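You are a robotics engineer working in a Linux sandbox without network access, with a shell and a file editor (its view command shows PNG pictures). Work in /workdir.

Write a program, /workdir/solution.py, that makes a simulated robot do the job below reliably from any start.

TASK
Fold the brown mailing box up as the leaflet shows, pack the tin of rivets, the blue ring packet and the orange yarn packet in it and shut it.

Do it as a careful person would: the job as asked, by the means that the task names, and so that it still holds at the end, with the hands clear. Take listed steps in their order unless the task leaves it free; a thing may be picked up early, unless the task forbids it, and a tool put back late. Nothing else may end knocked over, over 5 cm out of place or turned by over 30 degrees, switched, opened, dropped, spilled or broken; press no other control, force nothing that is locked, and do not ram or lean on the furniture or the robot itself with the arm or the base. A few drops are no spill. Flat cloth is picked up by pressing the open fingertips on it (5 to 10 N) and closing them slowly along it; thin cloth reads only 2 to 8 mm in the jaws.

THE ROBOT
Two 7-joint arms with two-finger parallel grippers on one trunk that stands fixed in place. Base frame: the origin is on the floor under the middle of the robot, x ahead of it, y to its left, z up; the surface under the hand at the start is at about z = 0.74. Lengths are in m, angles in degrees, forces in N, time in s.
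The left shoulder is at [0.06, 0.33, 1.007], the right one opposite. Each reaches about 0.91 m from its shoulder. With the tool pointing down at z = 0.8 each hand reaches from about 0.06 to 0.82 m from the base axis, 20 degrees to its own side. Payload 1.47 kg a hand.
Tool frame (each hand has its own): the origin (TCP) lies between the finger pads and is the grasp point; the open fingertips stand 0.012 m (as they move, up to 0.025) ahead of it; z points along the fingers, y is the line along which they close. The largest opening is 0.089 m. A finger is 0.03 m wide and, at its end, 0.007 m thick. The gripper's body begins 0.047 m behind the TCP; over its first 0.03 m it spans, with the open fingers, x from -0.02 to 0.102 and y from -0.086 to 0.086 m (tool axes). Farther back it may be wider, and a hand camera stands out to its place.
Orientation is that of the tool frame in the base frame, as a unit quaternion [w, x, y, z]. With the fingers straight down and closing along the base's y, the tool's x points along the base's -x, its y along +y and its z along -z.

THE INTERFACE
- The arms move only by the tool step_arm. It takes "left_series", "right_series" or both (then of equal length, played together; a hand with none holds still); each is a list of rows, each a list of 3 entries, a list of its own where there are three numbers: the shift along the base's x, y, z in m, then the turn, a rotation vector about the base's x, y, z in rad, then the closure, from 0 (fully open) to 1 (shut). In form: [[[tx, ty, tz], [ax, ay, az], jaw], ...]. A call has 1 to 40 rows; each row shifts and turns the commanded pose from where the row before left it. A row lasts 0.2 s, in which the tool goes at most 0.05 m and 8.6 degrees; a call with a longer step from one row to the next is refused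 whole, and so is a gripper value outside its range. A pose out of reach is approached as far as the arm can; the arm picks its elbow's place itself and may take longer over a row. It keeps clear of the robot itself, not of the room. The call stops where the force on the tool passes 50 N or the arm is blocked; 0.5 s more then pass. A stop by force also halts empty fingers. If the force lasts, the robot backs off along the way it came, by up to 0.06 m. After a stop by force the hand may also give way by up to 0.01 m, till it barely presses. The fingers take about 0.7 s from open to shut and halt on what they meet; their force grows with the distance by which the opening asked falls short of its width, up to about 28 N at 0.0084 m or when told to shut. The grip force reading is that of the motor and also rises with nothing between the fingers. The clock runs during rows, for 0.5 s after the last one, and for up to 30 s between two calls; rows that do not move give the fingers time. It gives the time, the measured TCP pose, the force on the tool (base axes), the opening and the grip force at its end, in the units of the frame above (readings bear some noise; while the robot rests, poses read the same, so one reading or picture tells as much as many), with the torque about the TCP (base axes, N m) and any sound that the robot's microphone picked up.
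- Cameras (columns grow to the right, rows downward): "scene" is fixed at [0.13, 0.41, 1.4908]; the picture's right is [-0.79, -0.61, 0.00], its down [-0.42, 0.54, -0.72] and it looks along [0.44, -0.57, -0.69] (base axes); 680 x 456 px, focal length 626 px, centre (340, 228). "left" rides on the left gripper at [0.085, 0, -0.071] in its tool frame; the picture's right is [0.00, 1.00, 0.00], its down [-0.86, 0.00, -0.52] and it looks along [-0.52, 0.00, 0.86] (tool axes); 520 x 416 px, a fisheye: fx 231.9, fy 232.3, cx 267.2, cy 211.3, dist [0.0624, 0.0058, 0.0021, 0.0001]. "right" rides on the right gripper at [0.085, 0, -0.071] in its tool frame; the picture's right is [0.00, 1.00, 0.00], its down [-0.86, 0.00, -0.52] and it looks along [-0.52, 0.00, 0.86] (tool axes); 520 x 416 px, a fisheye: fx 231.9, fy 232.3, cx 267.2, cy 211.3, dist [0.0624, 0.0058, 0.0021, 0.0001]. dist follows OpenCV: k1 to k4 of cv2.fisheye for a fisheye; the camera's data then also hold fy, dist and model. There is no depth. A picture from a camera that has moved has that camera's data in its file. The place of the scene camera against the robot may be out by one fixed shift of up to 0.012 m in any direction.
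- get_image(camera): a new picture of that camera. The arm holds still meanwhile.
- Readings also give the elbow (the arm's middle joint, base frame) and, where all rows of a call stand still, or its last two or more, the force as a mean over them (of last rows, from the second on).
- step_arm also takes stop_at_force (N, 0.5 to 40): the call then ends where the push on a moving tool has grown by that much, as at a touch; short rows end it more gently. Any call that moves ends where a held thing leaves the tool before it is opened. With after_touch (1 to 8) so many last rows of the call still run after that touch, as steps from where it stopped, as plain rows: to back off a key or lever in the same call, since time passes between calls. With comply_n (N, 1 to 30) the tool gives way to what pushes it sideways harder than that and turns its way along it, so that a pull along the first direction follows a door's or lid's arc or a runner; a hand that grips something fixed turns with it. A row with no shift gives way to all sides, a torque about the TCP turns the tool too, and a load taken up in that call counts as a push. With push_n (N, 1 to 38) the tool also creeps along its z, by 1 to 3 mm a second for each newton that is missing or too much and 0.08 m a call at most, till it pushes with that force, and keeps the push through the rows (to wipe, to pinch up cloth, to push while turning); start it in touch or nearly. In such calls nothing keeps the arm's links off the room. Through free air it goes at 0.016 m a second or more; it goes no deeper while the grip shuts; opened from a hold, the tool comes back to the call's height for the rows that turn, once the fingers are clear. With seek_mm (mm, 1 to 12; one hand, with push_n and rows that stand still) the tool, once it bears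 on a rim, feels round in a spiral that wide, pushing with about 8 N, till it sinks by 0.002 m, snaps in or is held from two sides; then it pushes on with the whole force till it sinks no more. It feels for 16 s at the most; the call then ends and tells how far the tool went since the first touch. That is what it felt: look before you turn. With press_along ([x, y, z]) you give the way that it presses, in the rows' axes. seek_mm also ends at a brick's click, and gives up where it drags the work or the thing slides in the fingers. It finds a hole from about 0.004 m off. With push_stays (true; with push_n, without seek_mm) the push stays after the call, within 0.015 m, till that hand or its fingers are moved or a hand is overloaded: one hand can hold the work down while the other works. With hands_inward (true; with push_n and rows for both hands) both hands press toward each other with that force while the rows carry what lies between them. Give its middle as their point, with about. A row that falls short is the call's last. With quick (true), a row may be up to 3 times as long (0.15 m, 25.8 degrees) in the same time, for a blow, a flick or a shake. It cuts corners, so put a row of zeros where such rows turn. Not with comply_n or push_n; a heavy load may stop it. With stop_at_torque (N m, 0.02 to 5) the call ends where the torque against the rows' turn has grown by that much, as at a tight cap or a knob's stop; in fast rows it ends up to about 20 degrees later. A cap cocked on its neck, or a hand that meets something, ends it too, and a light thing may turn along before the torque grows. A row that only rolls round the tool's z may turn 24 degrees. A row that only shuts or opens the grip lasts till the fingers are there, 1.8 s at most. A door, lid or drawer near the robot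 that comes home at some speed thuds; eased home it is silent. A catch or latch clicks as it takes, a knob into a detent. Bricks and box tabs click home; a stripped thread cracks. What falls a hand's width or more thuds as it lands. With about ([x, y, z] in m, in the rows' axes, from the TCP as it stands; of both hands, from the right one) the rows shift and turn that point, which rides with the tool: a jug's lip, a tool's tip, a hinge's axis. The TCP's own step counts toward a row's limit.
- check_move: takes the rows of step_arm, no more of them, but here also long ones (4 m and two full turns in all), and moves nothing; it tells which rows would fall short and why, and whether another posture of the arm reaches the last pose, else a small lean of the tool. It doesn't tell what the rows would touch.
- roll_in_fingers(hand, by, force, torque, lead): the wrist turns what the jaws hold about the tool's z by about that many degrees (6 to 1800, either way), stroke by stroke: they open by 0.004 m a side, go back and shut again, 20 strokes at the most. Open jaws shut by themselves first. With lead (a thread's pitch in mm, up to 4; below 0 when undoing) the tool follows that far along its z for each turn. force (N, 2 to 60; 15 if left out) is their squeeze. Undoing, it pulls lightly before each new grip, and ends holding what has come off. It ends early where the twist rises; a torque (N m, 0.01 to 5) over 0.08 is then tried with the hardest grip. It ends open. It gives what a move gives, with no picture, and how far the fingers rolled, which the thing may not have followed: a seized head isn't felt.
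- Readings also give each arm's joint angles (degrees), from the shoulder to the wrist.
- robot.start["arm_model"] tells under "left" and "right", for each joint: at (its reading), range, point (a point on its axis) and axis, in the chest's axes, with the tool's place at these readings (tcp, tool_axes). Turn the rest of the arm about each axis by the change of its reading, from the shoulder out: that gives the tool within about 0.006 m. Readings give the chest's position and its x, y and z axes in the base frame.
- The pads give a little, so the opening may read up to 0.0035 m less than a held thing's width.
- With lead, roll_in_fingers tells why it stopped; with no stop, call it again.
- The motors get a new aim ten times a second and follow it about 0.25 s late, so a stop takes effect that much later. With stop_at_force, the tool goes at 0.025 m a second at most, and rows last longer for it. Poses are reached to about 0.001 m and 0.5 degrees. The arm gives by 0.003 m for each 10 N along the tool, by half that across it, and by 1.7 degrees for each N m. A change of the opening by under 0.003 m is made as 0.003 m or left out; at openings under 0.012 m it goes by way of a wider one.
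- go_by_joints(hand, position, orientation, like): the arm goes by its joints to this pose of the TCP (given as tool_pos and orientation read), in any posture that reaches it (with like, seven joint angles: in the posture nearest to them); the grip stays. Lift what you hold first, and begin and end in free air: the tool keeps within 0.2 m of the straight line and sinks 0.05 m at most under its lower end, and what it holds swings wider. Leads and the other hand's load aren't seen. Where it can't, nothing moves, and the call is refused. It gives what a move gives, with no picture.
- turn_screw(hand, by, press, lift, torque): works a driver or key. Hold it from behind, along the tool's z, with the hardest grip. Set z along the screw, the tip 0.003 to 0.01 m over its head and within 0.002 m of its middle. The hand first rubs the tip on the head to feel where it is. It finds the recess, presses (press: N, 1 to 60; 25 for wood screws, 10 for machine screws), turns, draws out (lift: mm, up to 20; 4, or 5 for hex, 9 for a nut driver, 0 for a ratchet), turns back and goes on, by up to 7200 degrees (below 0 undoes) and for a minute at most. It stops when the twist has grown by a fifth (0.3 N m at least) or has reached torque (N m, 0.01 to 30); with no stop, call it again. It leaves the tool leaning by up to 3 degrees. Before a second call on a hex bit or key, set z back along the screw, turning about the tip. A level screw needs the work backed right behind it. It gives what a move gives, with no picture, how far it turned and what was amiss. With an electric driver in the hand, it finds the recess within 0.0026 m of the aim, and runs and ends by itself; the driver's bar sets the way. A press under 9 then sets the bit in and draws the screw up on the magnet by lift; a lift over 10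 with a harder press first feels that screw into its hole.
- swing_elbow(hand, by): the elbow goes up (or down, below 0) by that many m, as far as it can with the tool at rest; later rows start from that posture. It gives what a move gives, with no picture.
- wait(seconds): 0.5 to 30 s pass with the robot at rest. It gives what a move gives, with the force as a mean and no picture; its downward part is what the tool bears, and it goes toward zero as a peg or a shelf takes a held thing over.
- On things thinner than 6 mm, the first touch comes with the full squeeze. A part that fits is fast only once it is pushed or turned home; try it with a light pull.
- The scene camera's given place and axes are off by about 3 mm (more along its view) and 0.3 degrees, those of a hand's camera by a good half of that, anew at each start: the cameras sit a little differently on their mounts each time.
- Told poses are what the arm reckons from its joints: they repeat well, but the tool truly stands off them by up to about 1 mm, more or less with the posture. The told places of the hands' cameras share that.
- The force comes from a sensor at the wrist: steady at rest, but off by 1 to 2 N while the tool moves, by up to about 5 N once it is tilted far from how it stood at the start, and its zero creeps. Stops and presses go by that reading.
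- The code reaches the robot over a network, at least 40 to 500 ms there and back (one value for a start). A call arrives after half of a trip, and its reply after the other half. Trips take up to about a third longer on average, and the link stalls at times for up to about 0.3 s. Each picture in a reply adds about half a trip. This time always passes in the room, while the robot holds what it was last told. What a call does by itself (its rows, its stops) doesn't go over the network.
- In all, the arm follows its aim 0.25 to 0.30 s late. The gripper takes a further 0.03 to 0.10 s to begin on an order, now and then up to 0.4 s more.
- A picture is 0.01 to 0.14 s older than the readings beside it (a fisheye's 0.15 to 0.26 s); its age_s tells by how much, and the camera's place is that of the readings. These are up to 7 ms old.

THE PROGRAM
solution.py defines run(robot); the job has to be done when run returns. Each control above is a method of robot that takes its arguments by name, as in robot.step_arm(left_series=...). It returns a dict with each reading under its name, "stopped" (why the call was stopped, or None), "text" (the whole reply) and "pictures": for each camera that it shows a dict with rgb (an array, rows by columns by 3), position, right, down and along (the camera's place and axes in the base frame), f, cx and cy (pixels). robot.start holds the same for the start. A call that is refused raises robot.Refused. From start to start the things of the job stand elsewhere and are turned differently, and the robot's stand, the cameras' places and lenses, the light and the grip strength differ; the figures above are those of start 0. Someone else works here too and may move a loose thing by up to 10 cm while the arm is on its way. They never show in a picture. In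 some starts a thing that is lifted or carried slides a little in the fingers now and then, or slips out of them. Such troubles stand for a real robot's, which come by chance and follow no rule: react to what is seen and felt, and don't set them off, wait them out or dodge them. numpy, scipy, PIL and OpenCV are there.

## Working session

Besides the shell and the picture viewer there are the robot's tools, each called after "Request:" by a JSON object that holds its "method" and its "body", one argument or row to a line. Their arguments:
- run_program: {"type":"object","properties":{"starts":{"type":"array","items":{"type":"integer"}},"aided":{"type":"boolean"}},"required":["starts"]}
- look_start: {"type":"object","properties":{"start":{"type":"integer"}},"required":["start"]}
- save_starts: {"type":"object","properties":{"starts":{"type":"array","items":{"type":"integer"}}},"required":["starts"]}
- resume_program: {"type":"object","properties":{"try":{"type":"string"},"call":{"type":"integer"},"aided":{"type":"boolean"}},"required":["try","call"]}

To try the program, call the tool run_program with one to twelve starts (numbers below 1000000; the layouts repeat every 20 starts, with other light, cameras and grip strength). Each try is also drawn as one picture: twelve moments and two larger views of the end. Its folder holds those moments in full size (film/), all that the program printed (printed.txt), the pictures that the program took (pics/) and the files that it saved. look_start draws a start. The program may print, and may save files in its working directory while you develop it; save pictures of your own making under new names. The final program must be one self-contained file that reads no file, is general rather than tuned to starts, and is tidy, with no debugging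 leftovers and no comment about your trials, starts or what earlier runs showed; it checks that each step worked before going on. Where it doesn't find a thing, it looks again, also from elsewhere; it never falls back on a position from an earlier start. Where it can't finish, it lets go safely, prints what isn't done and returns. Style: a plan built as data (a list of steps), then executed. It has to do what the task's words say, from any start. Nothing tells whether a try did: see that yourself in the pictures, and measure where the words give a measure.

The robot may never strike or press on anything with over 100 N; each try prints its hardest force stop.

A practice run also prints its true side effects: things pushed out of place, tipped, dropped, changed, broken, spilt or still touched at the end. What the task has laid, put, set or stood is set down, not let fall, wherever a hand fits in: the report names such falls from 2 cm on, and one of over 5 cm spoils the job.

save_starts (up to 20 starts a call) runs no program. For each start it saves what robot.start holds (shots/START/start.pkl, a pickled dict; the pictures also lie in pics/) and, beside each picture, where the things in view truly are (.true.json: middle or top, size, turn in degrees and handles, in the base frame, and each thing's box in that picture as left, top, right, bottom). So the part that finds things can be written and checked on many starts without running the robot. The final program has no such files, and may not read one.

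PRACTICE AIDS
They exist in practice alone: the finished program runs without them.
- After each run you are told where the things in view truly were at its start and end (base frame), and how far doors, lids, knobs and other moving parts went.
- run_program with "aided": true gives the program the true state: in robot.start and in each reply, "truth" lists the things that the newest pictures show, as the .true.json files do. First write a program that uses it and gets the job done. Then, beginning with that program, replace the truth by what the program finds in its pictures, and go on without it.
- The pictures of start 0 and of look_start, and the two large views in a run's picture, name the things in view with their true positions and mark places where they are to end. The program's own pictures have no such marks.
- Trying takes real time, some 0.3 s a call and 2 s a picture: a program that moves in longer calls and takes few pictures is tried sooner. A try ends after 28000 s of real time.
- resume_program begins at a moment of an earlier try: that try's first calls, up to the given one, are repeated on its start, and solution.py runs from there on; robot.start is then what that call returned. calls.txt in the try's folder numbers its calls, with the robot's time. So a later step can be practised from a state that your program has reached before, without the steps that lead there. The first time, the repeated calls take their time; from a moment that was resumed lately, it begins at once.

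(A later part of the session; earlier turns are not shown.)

Request:
{"method": "run_program", "body": {
  "starts": [20,24,25,27,29,30,31,32,33,34,36,39],
  "aided": true
}}

```text
start 20: the program ran to its end; ended at 929 s after 420 calls; force stops 0; side effects: none; picture: runs/060_start20/film.png
truly, at the start (base frame, m): brown mailing box middle [0.569, -0.113, 0.741], turned 158.0 degrees; tin of rivets middle [0.588, 0.152, 0.754], turned -38.0 degrees; brown mailing box inside top [0.568, -0.114, 0.743], turned 158.0 degrees; blue ring packet middle [0.638, 0.215, 0.754], turned -38.0 degrees; orange yarn packet middle [0.686, 0.276, 0.754], turned -38.0 degrees; brown mailing box left back ear middle [0.624, -0.241, 0.741], turned to 0.0 degrees (shut 90.0, open 0.0); brown mailing box back wall middle [0.532, -0.205, 0.741], turned to -0.0 degrees (shut 90.0, open 0.0); brown mailing box left side middle [0.661, -0.149, 0.741], turned to -0.0 degrees (shut 90.0, open 0.0); brown mailing box left lid wing middle [0.579, -0.328, 0.741], turned to 0.0 degrees (shut 90.0, open 0.0); brown mailing box lid middle [0.497, -0.292, 0.741], turned to 0.0 degrees (shut 90.0, open 0.0); brown mailing box right back ear middle [0.441, -0.167, 0.741], turned to 0.0 degrees (shut 90.0, open 0.0); brown mailing box right side middle [0.477, -0.076, 0.741], turned to 0.0 degrees (shut 90.0, open 0.0); brown mailing box left front ear middle [0.699, -0.055, 0.741], turned to -0.0 degrees (shut 90.0, open 0.0); brown mailing box right lid wing middle [0.413, -0.262, 0.741], turned to 0.0 degrees (shut 90.0, open 0.0); brown mailing box front wall middle [0.606, -0.02, 0.741], turned to -0.0 degrees (shut 90.0, open 0.0); box folding leaflet middle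 [0.868, -0.178, 0.873], turned -89.0 degrees
truly, at the end (base frame, m): brown mailing box middle [0.533, -0.092, 0.741], turned 179.0 degrees; brown mailing box inside top [0.533, -0.093, 0.743], turned 179.0 degrees; brown mailing box wall top middle [0.535, -0.018, 0.787], turned to 88.3 degrees (shut 90.0, open 0.0); brown mailing box back wall middle [0.532, -0.169, 0.764], turned to 89.1 degrees (shut 90.0, open 0.0); brown mailing box lid middle [0.533, -0.097, 0.786], turned to 91.1 degrees (shut 90.0, open 0.0); brown mailing box lid flap middle [0.535, -0.026, 0.768], turned to 88.9 degrees (shut 90.0, open 0.0); brown mailing box front wall middle [0.535, -0.015, 0.764], turned to 89.3 degrees (shut 90.0, open 0.0); brown mailing box inner wall middle [0.535, -0.022, 0.764], turned to 90.8 degrees (shut 90.0, open 0.0); brown mailing box left back ear middle [0.583, -0.166, 0.764], turned to 89.5 degrees (shut 90.0, open 0.0); brown mailing box left front ear middle [0.583, -0.019, 0.764], turned to 89.6 degrees (shut 90.0, open 0.0); brown mailing box right lid wing middle [0.463, -0.093, 0.769], turned to 95.4 degrees (shut 90.0, open 0.0); brown mailing box left lid wing middle [0.604, -0.096, 0.769], turned to 93.9 degrees (shut 90.0, open 0.0); brown mailing box right side middle [0.456, -0.09, 0.764], turned to 89.1 degrees (shut 90.0, open 0.0); brown mailing box left side middle [0.61, -0.093, 0.764], turned to 89.1 degrees (shut 90.0, open 0.0); small picking board middle [0.638, 0.215, 0.743], turned -38.0 degrees; box folding leaflet middle [0.868, -0.178, 0.873], turned -89.0 degrees
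truly, parts that move: brown mailing box left back ear turns from 90 (shut) to 0 (open) degrees: 0 at the start, 0 to 151.8 on the way, 89.5 at the end; brown mailing box back wall turns from 90 (shut) to 0 (open) degrees: -0 at the start, -0.8 to 91.1 on the way, 89.1 at the end; brown mailing box left side turns from 90 (shut) to 0 (open) degrees: -0 at the start, -0 to 123.9 on the way, 89.1 at the end; brown mailing box left lid wing turns from 90 (shut) to 0 (open) degrees: 0 at the start, 0 to 157.9 on the way, 93.9 at the end; brown mailing box lid turns from 90 (shut) to 0 (open) degrees: 0 at the start, -0.1 to 91.1 on the way, 91.1 at the end; brown mailing box right back ear turns from 90 (shut) to 0 (open) degrees: 0 at the start, 0 to 153.9 on the way, 90 at the end; brown mailing box right side turns from 90 (shut) to 0 (open) degrees: 0 at the start, 0 to 123.6 on the way, 89.1 at the end; brown mailing box left front ear turns from 90 (shut) to 0 (open) degrees: -0 at the start, -0 to 135.6 on the way, 89.6 at the end

start 24: the program ran to its end; ended at 905 s after 428 calls; force stops 0; side effects: none; picture: runs/060_start24/film.png
truly, at the start (base frame, m): brown mailing box middle [0.665, -0.262, 0.741], turned -173.0 degrees; tin of rivets middle [0.517, 0.032, 0.754], turned -40.0 degrees; brown mailing box inside top [0.665, -0.263, 0.743], turned -173.0 degrees; blue ring packet middle [0.569, 0.093, 0.754], turned -40.0 degrees; orange yarn packet middle [0.619, 0.153, 0.754], turned -40.0 degrees; brown mailing box right side middle [0.566, -0.275, 0.741], turned to -0.0 degrees (shut 90.0, open 0.0); brown mailing box right front ear middle [0.553, -0.174, 0.741], turned to -0.0 degrees (shut 90.0, open 0.0); brown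 mailing box right back ear middle [0.579, -0.372, 0.741], turned to 0.0 degrees (shut 90.0, open 0.0); brown mailing box front wall middle [0.652, -0.163, 0.741], turned to -0.0 degrees (shut 90.0, open 0.0); small picking board middle [0.569, 0.093, 0.743], turned -40.0 degrees; brown mailing box wall top middle [0.648, -0.138, 0.741], turned to -0.0 degrees (shut 90.0, open 0.0); brown mailing box inner wall middle [0.645, -0.112, 0.741], turned to 0.0 degrees (shut 90.0, open 0.0); brown mailing box back wall middle [0.677, -0.36, 0.741], turned to -0.0 degrees (shut 90.0, open 0.0); brown mailing box right lid wing middle [0.602, -0.468, 0.741], turned to 0.0 degrees (shut 90.0, open 0.0); brown mailing box left side middle [0.763, -0.249, 0.741], turned to -0.0 degrees (shut 90.0, open 0.0); brown mailing box left front ear middle [0.75, -0.148, 0.741], turned to -0.0 degrees (shut 90.0, open 0.0)
truly, at the end (base frame, m): brown mailing box middle [0.531, -0.125, 0.741], turned 180.0 degrees; brown mailing box inside top [0.531, -0.127, 0.743], turned 180.0 degrees; brown mailing box wall top middle [0.532, -0.052, 0.787], turned to 90.1 degrees (shut 90.0, open 0.0); brown mailing box back wall middle [0.531, -0.203, 0.764], turned to 87.1 degrees (shut 90.0, open 0.0); brown mailing box lid flap middle [0.532, -0.06, 0.773], turned to 87.9 degrees (shut 90.0, open 0.0); brown mailing box lid middle [0.531, -0.132, 0.789], turned to 91.3 degrees (shut 90.0, open 0.0); brown mailing box front wall middle [0.532, -0.048, 0.764], turned to 89.3 degrees (shut 90.0, open 0.0); brown mailing box inner wall middle [0.532, -0.055, 0.764], turned to 89.0 degrees (shut 90.0, open 0.0); brown mailing box left back ear middle [0.582, -0.199, 0.764], turned to 89.3 degrees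 (shut 90.0, open 0.0); brown mailing box left front ear middle [0.58, -0.052, 0.764], turned to 89.6 degrees (shut 90.0, open 0.0); brown mailing box left lid wing middle [0.602, -0.129, 0.772], turned to 94.5 degrees (shut 90.0, open 0.0); small picking board middle [0.568, 0.093, 0.743], turned -40.0 degrees; brown mailing box right side middle [0.455, -0.125, 0.764], turned to 89.1 degrees (shut 90.0, open 0.0); brown mailing box left side middle [0.608, -0.125, 0.764], turned to 89.1 degrees (shut 90.0, open 0.0)
truly, parts that move: brown mailing box right side turns from 90 (shut) to 0 (open) degrees: -0 at the start, -0 to 125.6 on the way, 89.1 at the end; brown mailing box right front ear turns from 90 (shut) to 0 (open) degrees: -0 at the start, -0 to 136 on the way, 89.6 at the end; brown mailing box right back ear turns from 90 (shut) to 0 (open) degrees: 0 at the start, 0 to 153.6 on the way, 89.3 at the end; brown mailing box front wall turns from 90 (shut) to 0 (open) degrees: -0 at the start, -0.2 to 90.5 on the way, 89.3 at the end; brown mailing box wall top turns from 90 (shut) to 0 (open) degrees: -0 at the start, -0 to 92.2 on the way, 90.1 at the end; brown mailing box inner wall turns from 90 (shut) to 0 (open) degrees: 0 at the start, 0 to 119.3 on the way, 89 at the end; brown mailing box back wall turns from 90 (shut) to 0 (open) degrees: -0 at the start, -0.7 to 91 on the way, 87.1 at the end; brown mailing box right lid wing turns from 90 (shut) to 0 (open) degrees: 0 at the start, 0 to 162.4 on the way, 96.6 at the end

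start 25: the program ran to its end; ended at 901 s after 429 calls; force stops 0; side effects: none; picture: runs/060_start25/film.png
truly, at the start (base frame, m): brown mailing box middle [0.414, -0.255, 0.741], turned 148.0 degrees; tin of rivets middle [0.385, 0.101, 0.754], turned -116.0 degrees; brown mailing box inside top [0.413, -0.257, 0.743], turned 148.0 degrees; blue ring packet middle [0.456, 0.066, 0.754], turned -116.0 degrees; orange yarn packet middle [0.527, 0.032, 0.754], turned -116.0 degrees; small picking board middle [0.456, 0.066, 0.743], turned -116.0 degrees; brown mailing box front wall middle [0.466, -0.171, 0.741], turned to -0.0 degrees (shut 90.0, open 0.0); brown mailing box wall top middle [0.48, -0.149, 0.741], turned to -0.0 degrees (shut 90.0, open 0.0); brown mailing box right front ear middle [0.383, -0.117, 0.741], turned to -0.0 degrees (shut 90.0, open 0.0); brown mailing box right side middle [0.33, -0.203, 0.741], turned to 0.0 degrees (shut 90.0, open 0.0); brown mailing box inner wall middle [0.493, -0.127, 0.741], turned to 0.0 degrees (shut 90.0, open 0.0); brown mailing box left front ear middle [0.552, -0.221, 0.741], turned to -0.0 degrees (shut 90.0, open 0.0); brown mailing box left side middle [0.499, -0.307, 0.741], turned to -0.0 degrees (shut 90.0, open 0.0); brown mailing box back wall middle [0.362, -0.34, 0.741], turned to -0.0 degrees (shut 90.0, open 0.0); brown mailing box right back ear middle [0.278, -0.288, 0.741], turned to 0.0 degrees (shut 90.0, open 0.0); red club t-shirt middle [0.511, 0.328, 0.77], its own corners (two of the hem, then the upper outer ends) [[0.477, 0.312, 0.747], [0.504, 0.31, 0.741], [0.569, 0.242, 0.741], [0.483, 0.428, 0.741]], the middle of its top edge [0.554, 0.354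, 0.741], 21% lying open
truly, at the end (base frame, m): brown mailing box middle [0.424, -0.116, 0.741], turned 179.0 degrees; brown mailing box inside top [0.424, -0.117, 0.743], turned 179.0 degrees; brown mailing box wall top middle [0.424, -0.042, 0.786], turned to 91.1 degrees (shut 90.0, open 0.0); brown mailing box back wall middle [0.423, -0.193, 0.764], turned to 88.3 degrees (shut 90.0, open 0.0); brown mailing box lid middle [0.424, -0.122, 0.785], turned to 92.6 degrees (shut 90.0, open 0.0); brown mailing box front wall middle [0.425, -0.039, 0.764], turned to 89.3 degrees (shut 90.0, open 0.0); brown mailing box lid flap middle [0.424, -0.05, 0.766], turned to 87.2 degrees (shut 90.0, open 0.0); brown mailing box inner wall middle [0.424, -0.046, 0.764], turned to 88.0 degrees (shut 90.0, open 0.0); brown mailing box left back ear middle [0.474, -0.19, 0.764], turned to 89.6 degrees (shut 90.0, open 0.0); brown mailing box left front ear middle [0.473, -0.043, 0.764], turned to 89.6 degrees (shut 90.0, open 0.0); small picking board middle [0.457, 0.066, 0.743], turned -116.0 degrees; brown mailing box right lid wing middle [0.354, -0.119, 0.768], turned to 96.2 degrees (shut 90.0, open 0.0); brown mailing box left lid wing middle [0.494, -0.12, 0.768], turned to 94.2 degrees (shut 90.0, open 0.0); brown mailing box right side middle [0.347, -0.115, 0.764], turned to 89.2 degrees (shut 90.0, open 0.0); brown mailing box left side middle [0.501, -0.116, 0.764], turned to 89.2 degrees (shut 90.0, open 0.0); box folding leaflet middle [0.714, -0.374, 0.873], turned -98.0 degrees
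truly, parts that move: brown mailing box front wall turns from 90 (shut) to 0 (open) degrees: -0 at the start, -0.2 to 90.5 on the way, 89.3 at the end; brown mailing box wall top turns from 90 (shut) to 0 (open) degrees: -0 at the start, -0 to 93.8 on the way, 91.1 at the end; brown mailing box right front ear turns from 90 (shut) to 0 (open) degrees: -0 at the start, -0 to 137.1 on the way, 89.6 at the end; brown mailing box right side turns from 90 (shut) to 0 (open) degrees: 0 at the start, 0 to 126.7 on the way, 89.2 at the end; brown mailing box inner wall turns from 90 (shut) to 0 (open) degrees: 0 at the start, 0 to 117.4 on the way, 88 at the end; brown mailing box left front ear turns from 90 (shut) to 0 (open) degrees: -0 at the start, -0 to 137.6 on the way, 89.6 at the end; brown mailing box left side turns from 90 (shut) to 0 (open) degrees: -0 at the start, -0 to 124.3 on the way, 89.2 at the end; brown mailing box back wall turns from 90 (shut) to 0 (open) degrees: -0 at the start, -0.9 to 91.1 on the way, 88.3 at the end

start 27: the program ran to its end; ended at 860 s after 419 calls; force stops 0; side effects: none; picture: runs/060_start27/film.png
truly, at the start (base frame, m): brown mailing box middle [0.41, -0.202, 0.741], turned 147.0 degrees; tin of rivets middle [0.501, 0.096, 0.754], turned 36.0 degrees; brown mailing box inside top [0.41, -0.204, 0.743], turned 147.0 degrees; blue ring packet middle [0.454, 0.16, 0.754], turned 36.0 degrees; orange yarn packet middle [0.407, 0.223, 0.754], turned 36.0 degrees; small picking board middle [0.454, 0.16, 0.743], turned 36.0 degrees; brown mailing box left side middle [0.494, -0.256, 0.741], turned to -0.0 degrees (shut 90.0, open 0.0); brown mailing box front wall middle [0.464, -0.119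, 0.741], turned to -0.0 degrees (shut 90.0, open 0.0); brown mailing box back wall middle [0.357, -0.286, 0.741], turned to -0.0 degrees (shut 90.0, open 0.0); brown mailing box right side middle [0.327, -0.149, 0.741], turned to 0.0 degrees (shut 90.0, open 0.0); brown mailing box wall top middle [0.478, -0.097, 0.741], turned to -0.0 degrees (shut 90.0, open 0.0); brown mailing box left back ear middle [0.441, -0.339, 0.741], turned to 0.0 degrees (shut 90.0, open 0.0); brown mailing box left front ear middle [0.549, -0.17, 0.741], turned to -0.0 degrees (shut 90.0, open 0.0); brown mailing box right back ear middle [0.274, -0.232, 0.741], turned to 0.0 degrees (shut 90.0, open 0.0); brown mailing box right front ear middle [0.382, -0.063, 0.741], turned to -0.0 degrees (shut 90.0, open 0.0); brown mailing box inner wall middle [0.492, -0.076, 0.741], turned to 0.0 degrees (shut 90.0, open 0.0)
truly, at the end (base frame, m): brown mailing box middle [0.424, -0.086, 0.741], turned 179.0 degrees; brown mailing box inside top [0.424, -0.088, 0.743], turned 179.0 degrees; brown mailing box wall top middle [0.425, -0.013, 0.787], turned to 89.4 degrees (shut 90.0, open 0.0); brown mailing box lid flap middle [0.425, -0.021, 0.774], turned to 88.3 degrees (shut 90.0, open 0.0); brown mailing box back wall middle [0.423, -0.164, 0.764], turned to 87.0 degrees (shut 90.0, open 0.0); brown mailing box lid middle [0.424, -0.094, 0.789], turned to 90.8 degrees (shut 90.0, open 0.0); brown mailing box front wall middle [0.425, -0.009, 0.764], turned to 89.3 degrees (shut 90.0, open 0.0); brown mailing box left back ear middle [0.474, -0.16, 0.764], turned to 89.3 degrees (shut 90.0, open 0.0); brown mailing box left front ear middle [0.473, -0.013, 0.764], turned to 89.6 degrees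 (shut 90.0, open 0.0); brown mailing box left lid wing middle [0.495, -0.091, 0.772], turned to 94.9 degrees (shut 90.0, open 0.0); brown mailing box right side middle [0.347, -0.085, 0.764], turned to 89.1 degrees (shut 90.0, open 0.0); brown mailing box left side middle [0.501, -0.087, 0.764], turned to 89.1 degrees (shut 90.0, open 0.0); small picking board middle [0.453, 0.161, 0.743], turned 36.0 degrees; box folding leaflet middle [0.698, -0.215, 0.873], turned -84.0 degrees; red club t-shirt middle [0.461, 0.428, 0.77], its own corners (two of the hem, then the upper outer ends) [[0.427, 0.412, 0.747], [0.454, 0.41, 0.741], [0.519, 0.342, 0.741], [0.433, 0.528, 0.741]], the middle of its top edge [0.503, 0.454, 0.741], 21% lying open
truly, parts that move: brown mailing box left side turns from 90 (shut) to 0 (open) degrees: -0 at the start, -0 to 126.2 on the way, 89.1 at the end; brown mailing box front wall turns from 90 (shut) to 0 (open) degrees: -0 at the start, -0.2 to 90.5 on the way, 89.3 at the end; brown mailing box back wall turns from 90 (shut) to 0 (open) degrees: -0 at the start, -0.8 to 91.4 on the way, 87 at the end; brown mailing box right side turns from 90 (shut) to 0 (open) degrees: 0 at the start, 0 to 125.7 on the way, 89.1 at the end; brown mailing box wall top turns from 90 (shut) to 0 (open) degrees: -0 at the start, -0 to 91.5 on the way, 89.4 at the end; brown mailing box left back ear turns from 90 (shut) to 0 (open) degrees: 0 at the start, 0 to 153.1 on the way, 89.3 at the end; brown mailing box left front ear turns from 90 (shut) to 0 (open) degrees: -0 at the start, -0 to 136.9 on the way, 89.6 at the end; brown mailing box right back ear turns from 90 (shut) to 0 (open) degrees: 0 at the start, 0 to 154.1 on the way, 89.3 at the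 end

start 29: the program ran to its end; ended at 908 s after 396 calls; force stops 0; side effects: none; picture: runs/060_start29/film.png
truly, at the start (base frame, m): brown mailing box middle [0.402, -0.054, 0.741], turned 178.0 degrees; tin of rivets middle [0.366, 0.262, 0.754], turned -78.0 degrees; brown mailing box inside top [0.402, -0.056, 0.743], turned 178.0 degrees; blue ring packet middle [0.444, 0.278, 0.754], turned -78.0 degrees; orange yarn packet middle [0.52, 0.294, 0.754], turned -78.0 degrees; red club t-shirt middle [0.461, 0.528, 0.77], its own corners (two of the hem, then the upper outer ends) [[0.427, 0.512, 0.747], [0.454, 0.51, 0.741], [0.519, 0.442, 0.741], [0.433, 0.628, 0.741]], the middle of its top edge [0.503, 0.554, 0.741], 21% lying open; box folding leaflet middle [0.702, -0.087, 0.873], turned -94.0 degrees; brown mailing box left side middle [0.501, -0.058, 0.741], turned to 0.0 degrees (shut 90.0, open 0.0); small picking board middle [0.444, 0.278, 0.743], turned -78.0 degrees; brown mailing box left back ear middle [0.497, -0.156, 0.741], turned to 0.0 degrees (shut 90.0, open 0.0); brown mailing box left front ear middle [0.504, 0.044, 0.741], turned to -0.0 degrees (shut 90.0, open 0.0); brown mailing box back wall middle [0.398, -0.154, 0.741], turned to -0.0 degrees (shut 90.0, open 0.0); brown mailing box front wall middle [0.405, 0.045, 0.741], turned to -0.0 degrees (shut 90.0, open 0.0); brown mailing box wall top middle [0.406, 0.071, 0.741], turned to -0.0 degrees (shut 90.0, open 0.0); brown mailing box inner wall middle [0.407, 0.096, 0.741], turned to 0.0 degrees (shut 90.0, open 0.0); brown mailing box left lid wing middle [0.484, -0.253, 0.741], turned to 0.0 degrees (shut 90.0, open 0.0)
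truly, at the end (base frame, m): brown mailing box middle [0.423, -0.135, 0.741], turned -179.0 degrees; brown mailing box inside top [0.423, -0.136, 0.743], turned -179.0 degrees; brown mailing box wall top middle [0.422, -0.061, 0.786], turned to 91.6 degrees (shut 90.0, open 0.0); brown mailing box back wall middle [0.424, -0.212, 0.764], turned to 87.1 degrees (shut 90.0, open 0.0); brown mailing box lid flap middle [0.422, -0.07, 0.771], turned to 87.6 degrees (shut 90.0, open 0.0); brown mailing box lid middle [0.423, -0.142, 0.788], turned to 91.7 degrees (shut 90.0, open 0.0); brown mailing box front wall middle [0.422, -0.058, 0.764], turned to 89.3 degrees (shut 90.0, open 0.0); brown mailing box inner wall middle [0.422, -0.065, 0.764], turned to 87.5 degrees (shut 90.0, open 0.0); brown mailing box left back ear middle [0.475, -0.207, 0.764], turned to 89.6 degrees (shut 90.0, open 0.0); brown mailing box left front ear middle [0.47, -0.061, 0.764], turned to 89.6 degrees (shut 90.0, open 0.0); brown mailing box right lid wing middle [0.353, -0.14, 0.771], turned to 96.4 degrees (shut 90.0, open 0.0); brown mailing box left lid wing middle [0.494, -0.138, 0.771], turned to 94.1 degrees (shut 90.0, open 0.0); brown mailing box right side middle [0.346, -0.136, 0.764], turned to 89.3 degrees (shut 90.0, open 0.0); brown mailing box left side middle [0.5, -0.134, 0.764], turned to 89.3 degrees (shut 90.0, open 0.0); box folding leaflet middle [0.702, -0.087, 0.873], turned -94.0 degrees; small picking board middle [0.444, 0.278, 0.743], turned -78.0 degrees
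truly, parts that move: brown mailing box left side turns from 90 (shut) to 0 (open) degrees: 0 at the start, 0 to 126.5 on the way, 89.3 at the end; brown mailing box left back ear turns from 90 (shut) to 0 (open) degrees: 0 at the start, 0 to 152.4 on the way, 89.6 at the end; brown mailing box left front ear turns from 90 (shut) to 0 (open) degrees: -0 at the start, -0 to 135.4 on the way, 89.6 at the end; brown mailing box back wall turns from 90 (shut) to 0 (open) degrees: -0 at the start, -0.9 to 91.1 on the way, 87.1 at the end; brown mailing box front wall turns from 90 (shut) to 0 (open) degrees: -0 at the start, -0.2 to 90.5 on the way, 89.3 at the end; brown mailing box wall top turns from 90 (shut) to 0 (open) degrees: -0 at the start, -0 to 94 on the way, 91.6 at the end; brown mailing box inner wall turns from 90 (shut) to 0 (open) degrees: 0 at the start, 0 to 118.9 on the way, 87.5 at the end; brown mailing box left lid wing turns from 90 (shut) to 0 (open) degrees: 0 at the start, 0 to 158.3 on the way, 94.1 at the end

start 30: the program ran to its end; ended at 843 s after 409 calls; force stops 0; side effects: none; picture: runs/060_start30/film.png
truly, at the start (base frame, m): brown mailing box middle [0.481, -0.214, 0.741], turned -169.0 degrees; tin of rivets middle [0.548, 0.124, 0.754], turned 78.0 degrees; brown mailing box inside top [0.481, -0.216, 0.743], turned -169.0 degrees; blue ring packet middle [0.47, 0.141, 0.754], turned 78.0 degrees; orange yarn packet middle [0.394, 0.157, 0.754], turned 78.0 degrees; brown mailing box right side middle [0.383, -0.232, 0.741], turned to -0.0 degrees (shut 90.0, open 0.0); brown mailing box right back ear middle [0.402, -0.329, 0.741], turned to 0.0 degrees (shut 90.0, open 0.0); brown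 mailing box back wall middle [0.499, -0.312, 0.741], turned to -0.0 degrees (shut 90.0, open 0.0); brown mailing box right front ear middle [0.364, -0.132, 0.741], turned to -0.0 degrees (shut 90.0, open 0.0); brown mailing box front wall middle [0.462, -0.116, 0.741], turned to -0.0 degrees (shut 90.0, open 0.0); brown mailing box wall top middle [0.457, -0.091, 0.741], turned to -0.0 degrees (shut 90.0, open 0.0); brown mailing box left side middle [0.578, -0.196, 0.741], turned to -0.0 degrees (shut 90.0, open 0.0); small picking board middle [0.47, 0.141, 0.743], turned 78.0 degrees; brown mailing box right lid wing middle [0.429, -0.423, 0.741], turned to 0.0 degrees (shut 90.0, open 0.0); brown mailing box left back ear middle [0.596, -0.293, 0.741], turned to 0.0 degrees (shut 90.0, open 0.0); brown mailing box lid middle [0.516, -0.404, 0.741], turned to 0.0 degrees (shut 90.0, open 0.0)
truly, at the end (base frame, m): brown mailing box middle [0.425, -0.134, 0.741], turned -179.0 degrees; brown mailing box inside top [0.425, -0.135, 0.743], turned -179.0 degrees; brown mailing box wall top middle [0.423, -0.06, 0.787], turned to 89.1 degrees (shut 90.0, open 0.0); brown mailing box back wall middle [0.426, -0.211, 0.764], turned to 88.9 degrees (shut 90.0, open 0.0); brown mailing box lid middle [0.425, -0.139, 0.786], turned to 91.4 degrees (shut 90.0, open 0.0); brown mailing box lid flap middle [0.424, -0.068, 0.768], turned to 88.5 degrees (shut 90.0, open 0.0); brown mailing box front wall middle [0.423, -0.057, 0.764], turned to 89.3 degrees (shut 90.0, open 0.0); brown mailing box inner wall middle [0.423, -0.064, 0.764], turned to 90.0 degrees (shut 90.0, open 0.0); brown mailing box left back ear middle [0.477, -0.206, 0.764], turned to 89.5 degrees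 (shut 90.0, open 0.0); brown mailing box left front ear middle [0.472, -0.059, 0.764], turned to 89.6 degrees (shut 90.0, open 0.0); brown mailing box right lid wing middle [0.355, -0.138, 0.769], turned to 96.7 degrees (shut 90.0, open 0.0); brown mailing box left lid wing middle [0.496, -0.135, 0.769], turned to 94.0 degrees (shut 90.0, open 0.0); brown mailing box right side middle [0.348, -0.135, 0.764], turned to 89.1 degrees (shut 90.0, open 0.0); brown mailing box left side middle [0.502, -0.132, 0.764], turned to 89.1 degrees (shut 90.0, open 0.0); small picking board middle [0.47, 0.141, 0.743], turned 78.0 degrees; box folding leaflet middle [0.773, -0.071, 0.873], turned -90.0 degrees
truly, parts that move: brown mailing box right side turns from 90 (shut) to 0 (open) degrees: -0 at the start, -0 to 126.6 on the way, 89.1 at the end; brown mailing box right back ear turns from 90 (shut) to 0 (open) degrees: 0 at the start, 0 to 153.3 on the way, 90 at the end; brown mailing box back wall turns from 90 (shut) to 0 (open) degrees: -0 at the start, -0.9 to 91.4 on the way, 88.9 at the end; brown mailing box right front ear turns from 90 (shut) to 0 (open) degrees: -0 at the start, -0 to 138.7 on the way, 89.6 at the end; brown mailing box front wall turns from 90 (shut) to 0 (open) degrees: -0 at the start, -0.2 to 90.5 on the way, 89.3 at the end; brown mailing box wall top turns from 90 (shut) to 0 (open) degrees: -0 at the start, -0 to 91.5 on the way, 89.1 at the end; brown mailing box left side turns from 90 (shut) to 0 (open) degrees: -0 at the start, -0 to 126 on the way, 89.1 at the end; brown mailing box right lid wing turns from 90 (shut) to 0 (open) degrees: 0 at the start, 0 to 162.5 on the way, 96.7 at the end

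start 31: the program ran to its end; ended at 931 s after 478 calls; force stops 0; side effects: none; picture: runs/060_start31/film.png
truly, at the start (base frame, m): brown mailing box middle [0.524, -0.074, 0.741], turned 146.0 degrees; tin of rivets middle [0.67, 0.235, 0.754], turned 72.0 degrees; brown mailing box inside top [0.523, -0.075, 0.743], turned 146.0 degrees; blue ring packet middle [0.594, 0.26, 0.754], turned 72.0 degrees; orange yarn packet middle [0.52, 0.284, 0.754], turned 72.0 degrees; brown mailing box back wall middle [0.468, -0.156, 0.741], turned to -0.0 degrees (shut 90.0, open 0.0); brown mailing box right back ear middle [0.387, -0.101, 0.741], turned to 0.0 degrees (shut 90.0, open 0.0); brown mailing box lid middle [0.416, -0.235, 0.741], turned to 0.0 degrees (shut 90.0, open 0.0); brown mailing box right lid wing middle [0.341, -0.187, 0.741], turned to 0.0 degrees (shut 90.0, open 0.0); brown mailing box right side middle [0.441, -0.019, 0.741], turned to 0.0 degrees (shut 90.0, open 0.0); brown mailing box left back ear middle [0.551, -0.211, 0.741], turned to 0.0 degrees (shut 90.0, open 0.0); brown mailing box left lid wing middle [0.489, -0.287, 0.741], turned to 0.0 degrees (shut 90.0, open 0.0); brown mailing box left side middle [0.606, -0.129, 0.741], turned to 0.0 degrees (shut 90.0, open 0.0); brown mailing box lid flap middle [0.366, -0.309, 0.741], turned to 0.0 degrees (shut 90.0, open 0.0); brown mailing box front wall middle [0.579, 0.009, 0.741], turned to -0.0 degrees (shut 90.0, open 0.0); brown mailing box right front ear middle [0.498, 0.066, 0.741], turned to -0.0 degrees (shut 90.0, open 0.0)
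truly, at the end (base frame, m): brown mailing box middle [0.434, -0.093, 0.741], turned 179.0 degrees; brown mailing box inside top [0.434, -0.094, 0.743], turned 179.0 degrees; brown mailing box wall top middle [0.435, -0.019, 0.787], turned to 89.7 degrees (shut 90.0, open 0.0); brown mailing box back wall middle [0.434, -0.169, 0.764], turned to 90.0 degrees (shut 90.0, open 0.0); brown mailing box lid middle [0.434, -0.098, 0.786], turned to 90.8 degrees (shut 90.0, open 0.0); brown mailing box front wall middle [0.435, -0.016, 0.764], turned to 89.3 degrees (shut 90.0, open 0.0); brown mailing box lid flap middle [0.435, -0.026, 0.767], turned to 89.4 degrees (shut 90.0, open 0.0); brown mailing box left back ear middle [0.485, -0.167, 0.764], turned to 89.6 degrees (shut 90.0, open 0.0); brown mailing box inner wall middle [0.435, -0.023, 0.764], turned to 89.4 degrees (shut 90.0, open 0.0); brown mailing box left front ear middle [0.483, -0.02, 0.764], turned to 89.6 degrees (shut 90.0, open 0.0); brown mailing box left lid wing middle [0.505, -0.096, 0.769], turned to 95.2 degrees (shut 90.0, open 0.0); brown mailing box right side middle [0.358, -0.092, 0.764], turned to 89.1 degrees (shut 90.0, open 0.0); brown mailing box left side middle [0.511, -0.094, 0.764], turned to 89.1 degrees (shut 90.0, open 0.0); small picking board middle [0.594, 0.26, 0.743], turned 72.0 degrees; box folding leaflet middle [0.795, -0.104, 0.873], turned -95.0 degrees
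truly, parts that move: brown mailing box back wall turns from 90 (shut) to 0 (open) degrees: -0 at the start, -1 to 91.2 on the way, 90 at the end; brown mailing box right back ear turns from 90 (shut) to 0 (open) degrees: 0 at the start, 0 to 152.9 on the way, 90 at the end; brown mailing box lid turns from 90 (shut) to 0 (open) degrees: 0 at the start, -0.2 to 90.8 on the way, 90.8 at the end; brown mailing box right lid wing turns from 90 (shut) to 0 (open) degrees: 0 at the start, 0 to 165.9 on the way, 98.7 at the end; brown mailing box right side turns from 90 (shut) to 0 (open) degrees: 0 at the start, 0 to 127.4 on the way, 89.1 at the end; brown mailing box left back ear turns from 90 (shut) to 0 (open) degrees: 0 at the start, 0 to 150.9 on the way, 89.6 at the end; brown mailing box left lid wing turns from 90 (shut) to 0 (open) degrees: 0 at the start, 0 to 160.3 on the way, 95.2 at the end; brown mailing box left side turns from 90 (shut) to 0 (open) degrees: 0 at the start, 0 to 126.1 on the way, 89.1 at the end

start 32: the program ran to its end; ended at 777 s after 407 calls; force stops 0; side effects: none; picture: runs/060_start32/film.png
truly, at the start (base frame, m): brown mailing box middle [0.461, -0.076, 0.741], turned 178.0 degrees; tin of rivets middle [0.507, 0.317, 0.754], turned 151.0 degrees; brown mailing box inside top [0.461, -0.077, 0.743], turned 178.0 degrees; blue ring packet middle [0.467, 0.248, 0.754], turned 151.0 degrees; orange yarn packet middle [0.429, 0.18, 0.754], turned 151.0 degrees; small picking board middle [0.467, 0.248, 0.743], turned 151.0 degrees; brown mailing box right side middle [0.362, -0.072, 0.741], turned to -0.0 degrees (shut 90.0, open 0.0); brown mailing box right back ear middle [0.358, -0.17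, 0.741], turned to 0.0 degrees (shut 90.0, open 0.0); brown mailing box right front ear middle [0.366, 0.03, 0.741], turned to -0.0 degrees (shut 90.0, open 0.0); brown mailing box back wall middle [0.457, -0.175, 0.741], turned to -0.0 degrees (shut 90.0, open 0.0); brown mailing box front wall middle [0.465, 0.024, 0.741], turned to -0.0 degrees (shut 90.0, open 0.0); brown mailing box inner wall middle [0.467, 0.075, 0.741], turned to 0.0 degrees (shut 90.0, open 0.0); brown mailing box wall top middle [0.466, 0.05, 0.741], turned to -0.0 degrees (shut 90.0, open 0.0); brown mailing box left side middle [0.56, -0.08, 0.741], turned to -0.0 degrees (shut 90.0, open 0.0); brown mailing box right lid wing middle [0.364, -0.268, 0.741], turned to 0.0 degrees (shut 90.0, open 0.0); brown mailing box left back ear middle [0.556, -0.178, 0.741], turned to 0.0 degrees (shut 90.0, open 0.0)
truly, at the end (base frame, m): brown mailing box middle [0.432, -0.089, 0.741], turned 179.0 degrees; brown mailing box inside top [0.432, -0.091, 0.743], turned 179.0 degrees; brown mailing box wall top middle [0.433, -0.016, 0.787], turned to 89.6 degrees (shut 90.0, open 0.0); brown mailing box back wall middle [0.431, -0.166, 0.764], turned to 88.1 degrees (shut 90.0, open 0.0); brown mailing box lid flap middle [0.433, -0.023, 0.768], turned to 87.7 degrees (shut 90.0, open 0.0); brown mailing box front wall middle [0.433, -0.012, 0.764], turned to 89.3 degrees (shut 90.0, open 0.0); brown mailing box lid middle [0.432, -0.095, 0.786], turned to 92.0 degrees (shut 90.0, open 0.0); brown mailing box inner wall middle [0.433, -0.019, 0.764], turned to 89.5 degrees (shut 90.0, open 0.0); brown mailing box left back ear middle [0.482, -0.163, 0.764], turned to 89.4 degrees (shut 90.0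, open 0.0); brown mailing box left front ear middle [0.481, -0.016, 0.764], turned to 89.6 degrees (shut 90.0, open 0.0); brown mailing box right lid wing middle [0.361, -0.092, 0.769], turned to 95.6 degrees (shut 90.0, open 0.0); brown mailing box left lid wing middle [0.503, -0.094, 0.769], turned to 93.3 degrees (shut 90.0, open 0.0); brown mailing box right side middle [0.355, -0.088, 0.764], turned to 89.1 degrees (shut 90.0, open 0.0); brown mailing box left side middle [0.509, -0.09, 0.764], turned to 89.1 degrees (shut 90.0, open 0.0); small picking board middle [0.467, 0.248, 0.743], turned 151.0 degrees
truly, parts that move: brown mailing box right side turns from 90 (shut) to 0 (open) degrees: -0 at the start, -0 to 126.4 on the way, 89.1 at the end; brown mailing box right back ear turns from 90 (shut) to 0 (open) degrees: 0 at the start, 0 to 154.3 on the way, 90.1 at the end; brown mailing box right front ear turns from 90 (shut) to 0 (open) degrees: -0 at the start, -0 to 137 on the way, 89.6 at the end; brown mailing box back wall turns from 90 (shut) to 0 (open) degrees: -0 at the start, -0.9 to 91.4 on the way, 88.1 at the end; brown mailing box front wall turns from 90 (shut) to 0 (open) degrees: -0 at the start, -0.2 to 90.5 on the way, 89.3 at the end; brown mailing box inner wall turns from 90 (shut) to 0 (open) degrees: 0 at the start, 0 to 118.8 on the way, 89.5 at the end; brown mailing box wall top turns from 90 (shut) to 0 (open) degrees: -0 at the start, -0 to 91.8 on the way, 89.6 at the end; brown mailing box left side turns from 90 (shut) to 0 (open) degrees: -0 at the start, -0 to 123.7 on the way, 89.1 at the end

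start 33: the program ran to its end; ended at 934 s after 429 calls; force stops 0; side effects: none; picture: runs/060_start33/film.png
truly, at the start (base frame, m): brown mailing box middle [0.576, -0.316, 0.741], turned 175.0 degrees; tin of rivets middle [0.632, 0.195, 0.754], turned 145.0 degrees; brown mailing box inside top [0.576, -0.318, 0.743], turned 175.0 degrees; blue ring packet middle [0.586, 0.129, 0.754], turned 145.0 degrees; orange yarn packet middle [0.542, 0.065, 0.754], turned 145.0 degrees; brown mailing box right front ear middle [0.486, -0.206, 0.741], turned to -0.0 degrees (shut 90.0, open 0.0); brown mailing box right side middle [0.477, -0.308, 0.741], turned to -0.0 degrees (shut 90.0, open 0.0); brown mailing box wall top middle [0.587, -0.192, 0.741], turned to -0.0 degrees (shut 90.0, open 0.0); brown mailing box front wall middle [0.585, -0.217, 0.741], turned to -0.0 degrees (shut 90.0, open 0.0); brown mailing box inner wall middle [0.589, -0.166, 0.741], turned to 0.0 degrees (shut 90.0, open 0.0); small picking board middle [0.586, 0.129, 0.743], turned 145.0 degrees; brown mailing box right back ear middle [0.469, -0.406, 0.741], turned to 0.0 degrees (shut 90.0, open 0.0); brown mailing box left front ear middle [0.684, -0.224, 0.741], turned to -0.0 degrees (shut 90.0, open 0.0); brown mailing box back wall middle [0.567, -0.415, 0.741], turned to -0.0 degrees (shut 90.0, open 0.0); brown mailing box left side middle [0.675, -0.325, 0.741], turned to -0.0 degrees (shut 90.0, open 0.0); red club t-shirt middle [0.611, 0.378, 0.77], its own corners (two of the hem, then the upper outer ends) [[0.577, 0.362, 0.747], [0.604, 0.36, 0.741], [0.669, 0.292, 0.741], [0.583, 0.478, 0.741]], the middle of its top edge [0.654, 0.404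, 0.741], 21% lying open
truly, at the end (base frame, m): brown mailing box middle [0.481, -0.093, 0.741], turned -180.0 degrees; brown mailing box inside top [0.481, -0.095, 0.743], turned -180.0 degrees; brown mailing box wall top middle [0.48, -0.02, 0.787], turned to 89.8 degrees (shut 90.0, open 0.0); brown mailing box back wall middle [0.481, -0.171, 0.764], turned to 87.1 degrees (shut 90.0, open 0.0); brown mailing box lid flap middle [0.48, -0.028, 0.772], turned to 87.9 degrees (shut 90.0, open 0.0); brown mailing box lid middle [0.481, -0.1, 0.788], turned to 91.3 degrees (shut 90.0, open 0.0); brown mailing box front wall middle [0.48, -0.016, 0.764], turned to 89.3 degrees (shut 90.0, open 0.0); brown mailing box inner wall middle [0.48, -0.023, 0.764], turned to 89.3 degrees (shut 90.0, open 0.0); brown mailing box left back ear middle [0.532, -0.166, 0.764], turned to 89.3 degrees (shut 90.0, open 0.0); brown mailing box left front ear middle [0.528, -0.019, 0.764], turned to 89.6 degrees (shut 90.0, open 0.0); brown mailing box left lid wing middle [0.551, -0.097, 0.771], turned to 95.2 degrees (shut 90.0, open 0.0); brown mailing box right side middle [0.404, -0.093, 0.764], turned to 89.2 degrees (shut 90.0, open 0.0); brown mailing box left side middle [0.557, -0.093, 0.764], turned to 89.2 degrees (shut 90.0, open 0.0); small picking board middle [0.586, 0.129, 0.743], turned 145.0 degrees; box folding leaflet middle [0.844, -0.258, 0.873], turned -81.0 degrees; red club t-shirt middle [0.611, 0.378, 0.77], its own corners (two of the hem, then the upper outer ends) [[0.577, 0.362, 0.747], [0.604, 0.36, 0.741], [0.669, 0.292, 0.741], [0.583, 0.478, 0.741]], the middle of its top edge [0.654, 0.404, 0.741], 21% lying open
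truly, parts that move: brown mailing box right front ear turns from 90 (shut) to 0 (open) degrees: -0 at the start, -0 to 137.7 on the way, 89.6 at the end; brown mailing box right side turns from 90 (shut) to 0 (open) degrees: -0 at the start, -0 to 125.9 on the way, 89.2 at the end; brown mailing box wall top turns from 90 (shut) to 0 (open) degrees: -0 at the start, -0 to 92.4 on the way, 89.8 at the end; brown mailing box front wall turns from 90 (shut) to 0 (open) degrees: -0 at the start, -0.2 to 90.5 on the way, 89.3 at the end; brown mailing box inner wall turns from 90 (shut) to 0 (open) degrees: 0 at the start, 0 to 118.8 on the way, 89.3 at the end; brown mailing box right back ear turns from 90 (shut) to 0 (open) degrees: 0 at the start, 0 to 155.1 on the way, 89.3 at the end; brown mailing box left front ear turns from 90 (shut) to 0 (open) degrees: -0 at the start, -0 to 136.5 on the way, 89.6 at the end; brown mailing box back wall turns from 90 (shut) to 0 (open) degrees: -0 at the start, -0.7 to 91.3 on the way, 87.1 at the end

start 34: the program ran to its end; ended at 940 s after 412 calls; force stops 0; side effects: none; picture: runs/060_start34/film.png
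truly, at the start (base frame, m): brown mailing box middle [0.496, -0.154, 0.741], turned -180.0 degrees; tin of rivets middle [0.502, 0.196, 0.754], turned -89.0 degrees; brown mailing box inside top [0.496, -0.156, 0.743], turned -180.0 degrees; blue ring packet middle [0.582, 0.197, 0.754], turned -89.0 degrees; orange yarn packet middle [0.66, 0.198, 0.754], turned -89.0 degrees; small picking board middle [0.582, 0.197, 0.743], turned -89.0 degrees; brown mailing box inner wall middle [0.495, -0.003, 0.741], turned to 0.0 degrees (shut 90.0, open 0.0); brown mailing box wall top middle [0.495, -0.029, 0.741], turned to -0.0 degrees (shut 90.0, open 0.0); brown mailing box front wall middle [0.496, -0.055, 0.741], turned to -0.0 degrees (shut 90.0, open 0.0); brown mailing box right front ear middle [0.396, -0.053, 0.741], turned to -0.0 degrees (shut 90.0, open 0.0); brown mailing box right side middle [0.397, -0.155, 0.741], turned to -0.0 degrees (shut 90.0, open 0.0); brown mailing box left front ear middle [0.595, -0.052, 0.741], turned to -0.0 degrees (shut 90.0, open 0.0); brown mailing box right back ear middle [0.398, -0.253, 0.741], turned to 0.0 degrees (shut 90.0, open 0.0); red club t-shirt middle [0.511, 0.478, 0.77], its own corners (two of the hem, then the upper outer ends) [[0.477, 0.462, 0.747], [0.504, 0.46, 0.741], [0.569, 0.392, 0.741], [0.483, 0.578, 0.741]], the middle of its top edge [0.553, 0.504, 0.741], 21% lying open; brown mailing box back wall middle [0.497, -0.253, 0.741], turned to -0.0 degrees (shut 90.0, open 0.0); brown mailing box right lid wing middle [0.408, -0.351, 0.741], turned to 0.0 degrees (shut 90.0, open 0.0)
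truly, at the end (base frame, m): brown mailing box middle [0.42, -0.13, 0.741], turned 180.0 degrees; brown mailing box inside top [0.42, -0.132, 0.743], turned 180.0 degrees; brown mailing box wall top middle [0.42, -0.057, 0.786], turned to 91.4 degrees (shut 90.0, open 0.0); brown mailing box back wall middle [0.42, -0.208, 0.764], turned to 87.2 degrees (shut 90.0, open 0.0); brown mailing box lid middle [0.42, -0.138, 0.787], turned to 92.7 degrees (shut 90.0, open 0.0); brown mailing box lid flap middle [0.42, -0.065, 0.769], turned to 86.8 degrees (shut 90.0, open 0.0); brown mailing box front wall middle [0.42, -0.054, 0.764], turned to 89.3 degrees (shut 90.0, open 0.0); brown mailing box inner wall middle [0.42, -0.061, 0.764], turned to 87.7 degrees (shut 90.0, open 0.0); brown mailing box left back ear middle [0.471, -0.204, 0.764], turned to 89.3 degrees (shut 90.0, open 0.0); brown mailing box left front ear middle [0.469, -0.057, 0.764], turned to 89.6 degrees (shut 90.0, open 0.0); brown mailing box right lid wing middle [0.35, -0.134, 0.77], turned to 97.4 degrees (shut 90.0, open 0.0); brown mailing box left lid wing middle [0.491, -0.135, 0.77], turned to 94.9 degrees (shut 90.0, open 0.0); brown mailing box right side middle [0.343, -0.13, 0.764], turned to 89.3 degrees (shut 90.0, open 0.0); brown mailing box left side middle [0.497, -0.131, 0.764], turned to 89.3 degrees (shut 90.0, open 0.0); small picking board middle [0.582, 0.197, 0.743], turned -89.0 degrees
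truly, parts that move: brown mailing box inner wall turns from 90 (shut) to 0 (open) degrees: 0 at the start, 0 to 119.3 on the way, 87.7 at the end; brown mailing box wall top turns from 90 (shut) to 0 (open) degrees: -0 at the start, -0 to 93.5 on the way, 91.4 at the end; brown mailing box front wall turns from 90 (shut) to 0 (open) degrees: -0 at the start, -0.2 to 90.5 on the way, 89.3 at the end; brown mailing box right front ear turns from 90 (shut) to 0 (open) degrees: -0 at the start, -0 to 136.4 on the way, 89.6 at the end; brown mailing box right side turns from 90 (shut) to 0 (open) degrees: -0 at the start, -0 to 127.7 on the way, 89.3 at the end; brown mailing box left front ear turns from 90 (shut) to 0 (open) degrees: -0 at the start, -0 to 138 on the way, 89.6 at the end; brown mailing box right back ear turns from 90 (shut) to 0 (open) degrees: 0 at the start, 0 to 152.6 on the way, 89.3 at the end; brown mailing box back wall turns from 90 (shut) to 0 (open) degrees: -0 at the start, -1.1 to 91.4 on the way, 87.2 at the end

start 36: the program ran to its end; ended at 808 s after 408 calls; force stops 0; side effects: none; picture: runs/060_start36/film.png
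truly, at the start (base frame, m): brown mailing box middle [0.503, -0.243, 0.741], turned -169.0 degrees; tin of rivets middle [0.588, 0.115, 0.754], turned 99.0 degrees; brown mailing box inside top [0.503, -0.245, 0.743], turned -169.0 degrees; blue ring packet middle [0.509, 0.102, 0.754], turned 99.0 degrees; orange yarn packet middle [0.432, 0.09, 0.754], turned 99.0 degrees; small picking board middle [0.509, 0.102, 0.743], turned 99.0 degrees; brown mailing box left side middle [0.6, -0.225, 0.741], turned to -0.0 degrees (shut 90.0, open 0.0); brown mailing box left back ear middle [0.618, -0.322, 0.741], turned to 0.0 degrees (shut 90.0, open 0.0); brown mailing box back wall middle [0.521, -0.341, 0.741], turned to -0.0 degrees (shut 90.0, open 0.0); brown mailing box front wall middle [0.484, -0.146, 0.741], turned to -0.0 degrees (shut 90.0, open 0.0); brown mailing box left front ear middle [0.581, -0.125, 0.741], turned to -0.0 degrees (shut 90.0, open 0.0); brown mailing box wall top middle [0.479, -0.12, 0.741], turned to -0.0 degrees (shut 90.0, open 0.0); brown mailing box right side middle [0.405, -0.262, 0.741], turned to -0.0 degrees (shut 90.0, open 0.0); brown mailing box right back ear middle [0.424, -0.359, 0.741], turned to 0.0 degrees (shut 90.0, open 0.0); brown mailing box inner wall middle [0.474, -0.095, 0.741], turned to 0.0 degrees (shut 90.0, open 0.0); brown mailing box left lid wing middle [0.627, -0.419, 0.741], turned to 0.0 degrees (shut 90.0, open 0.0)
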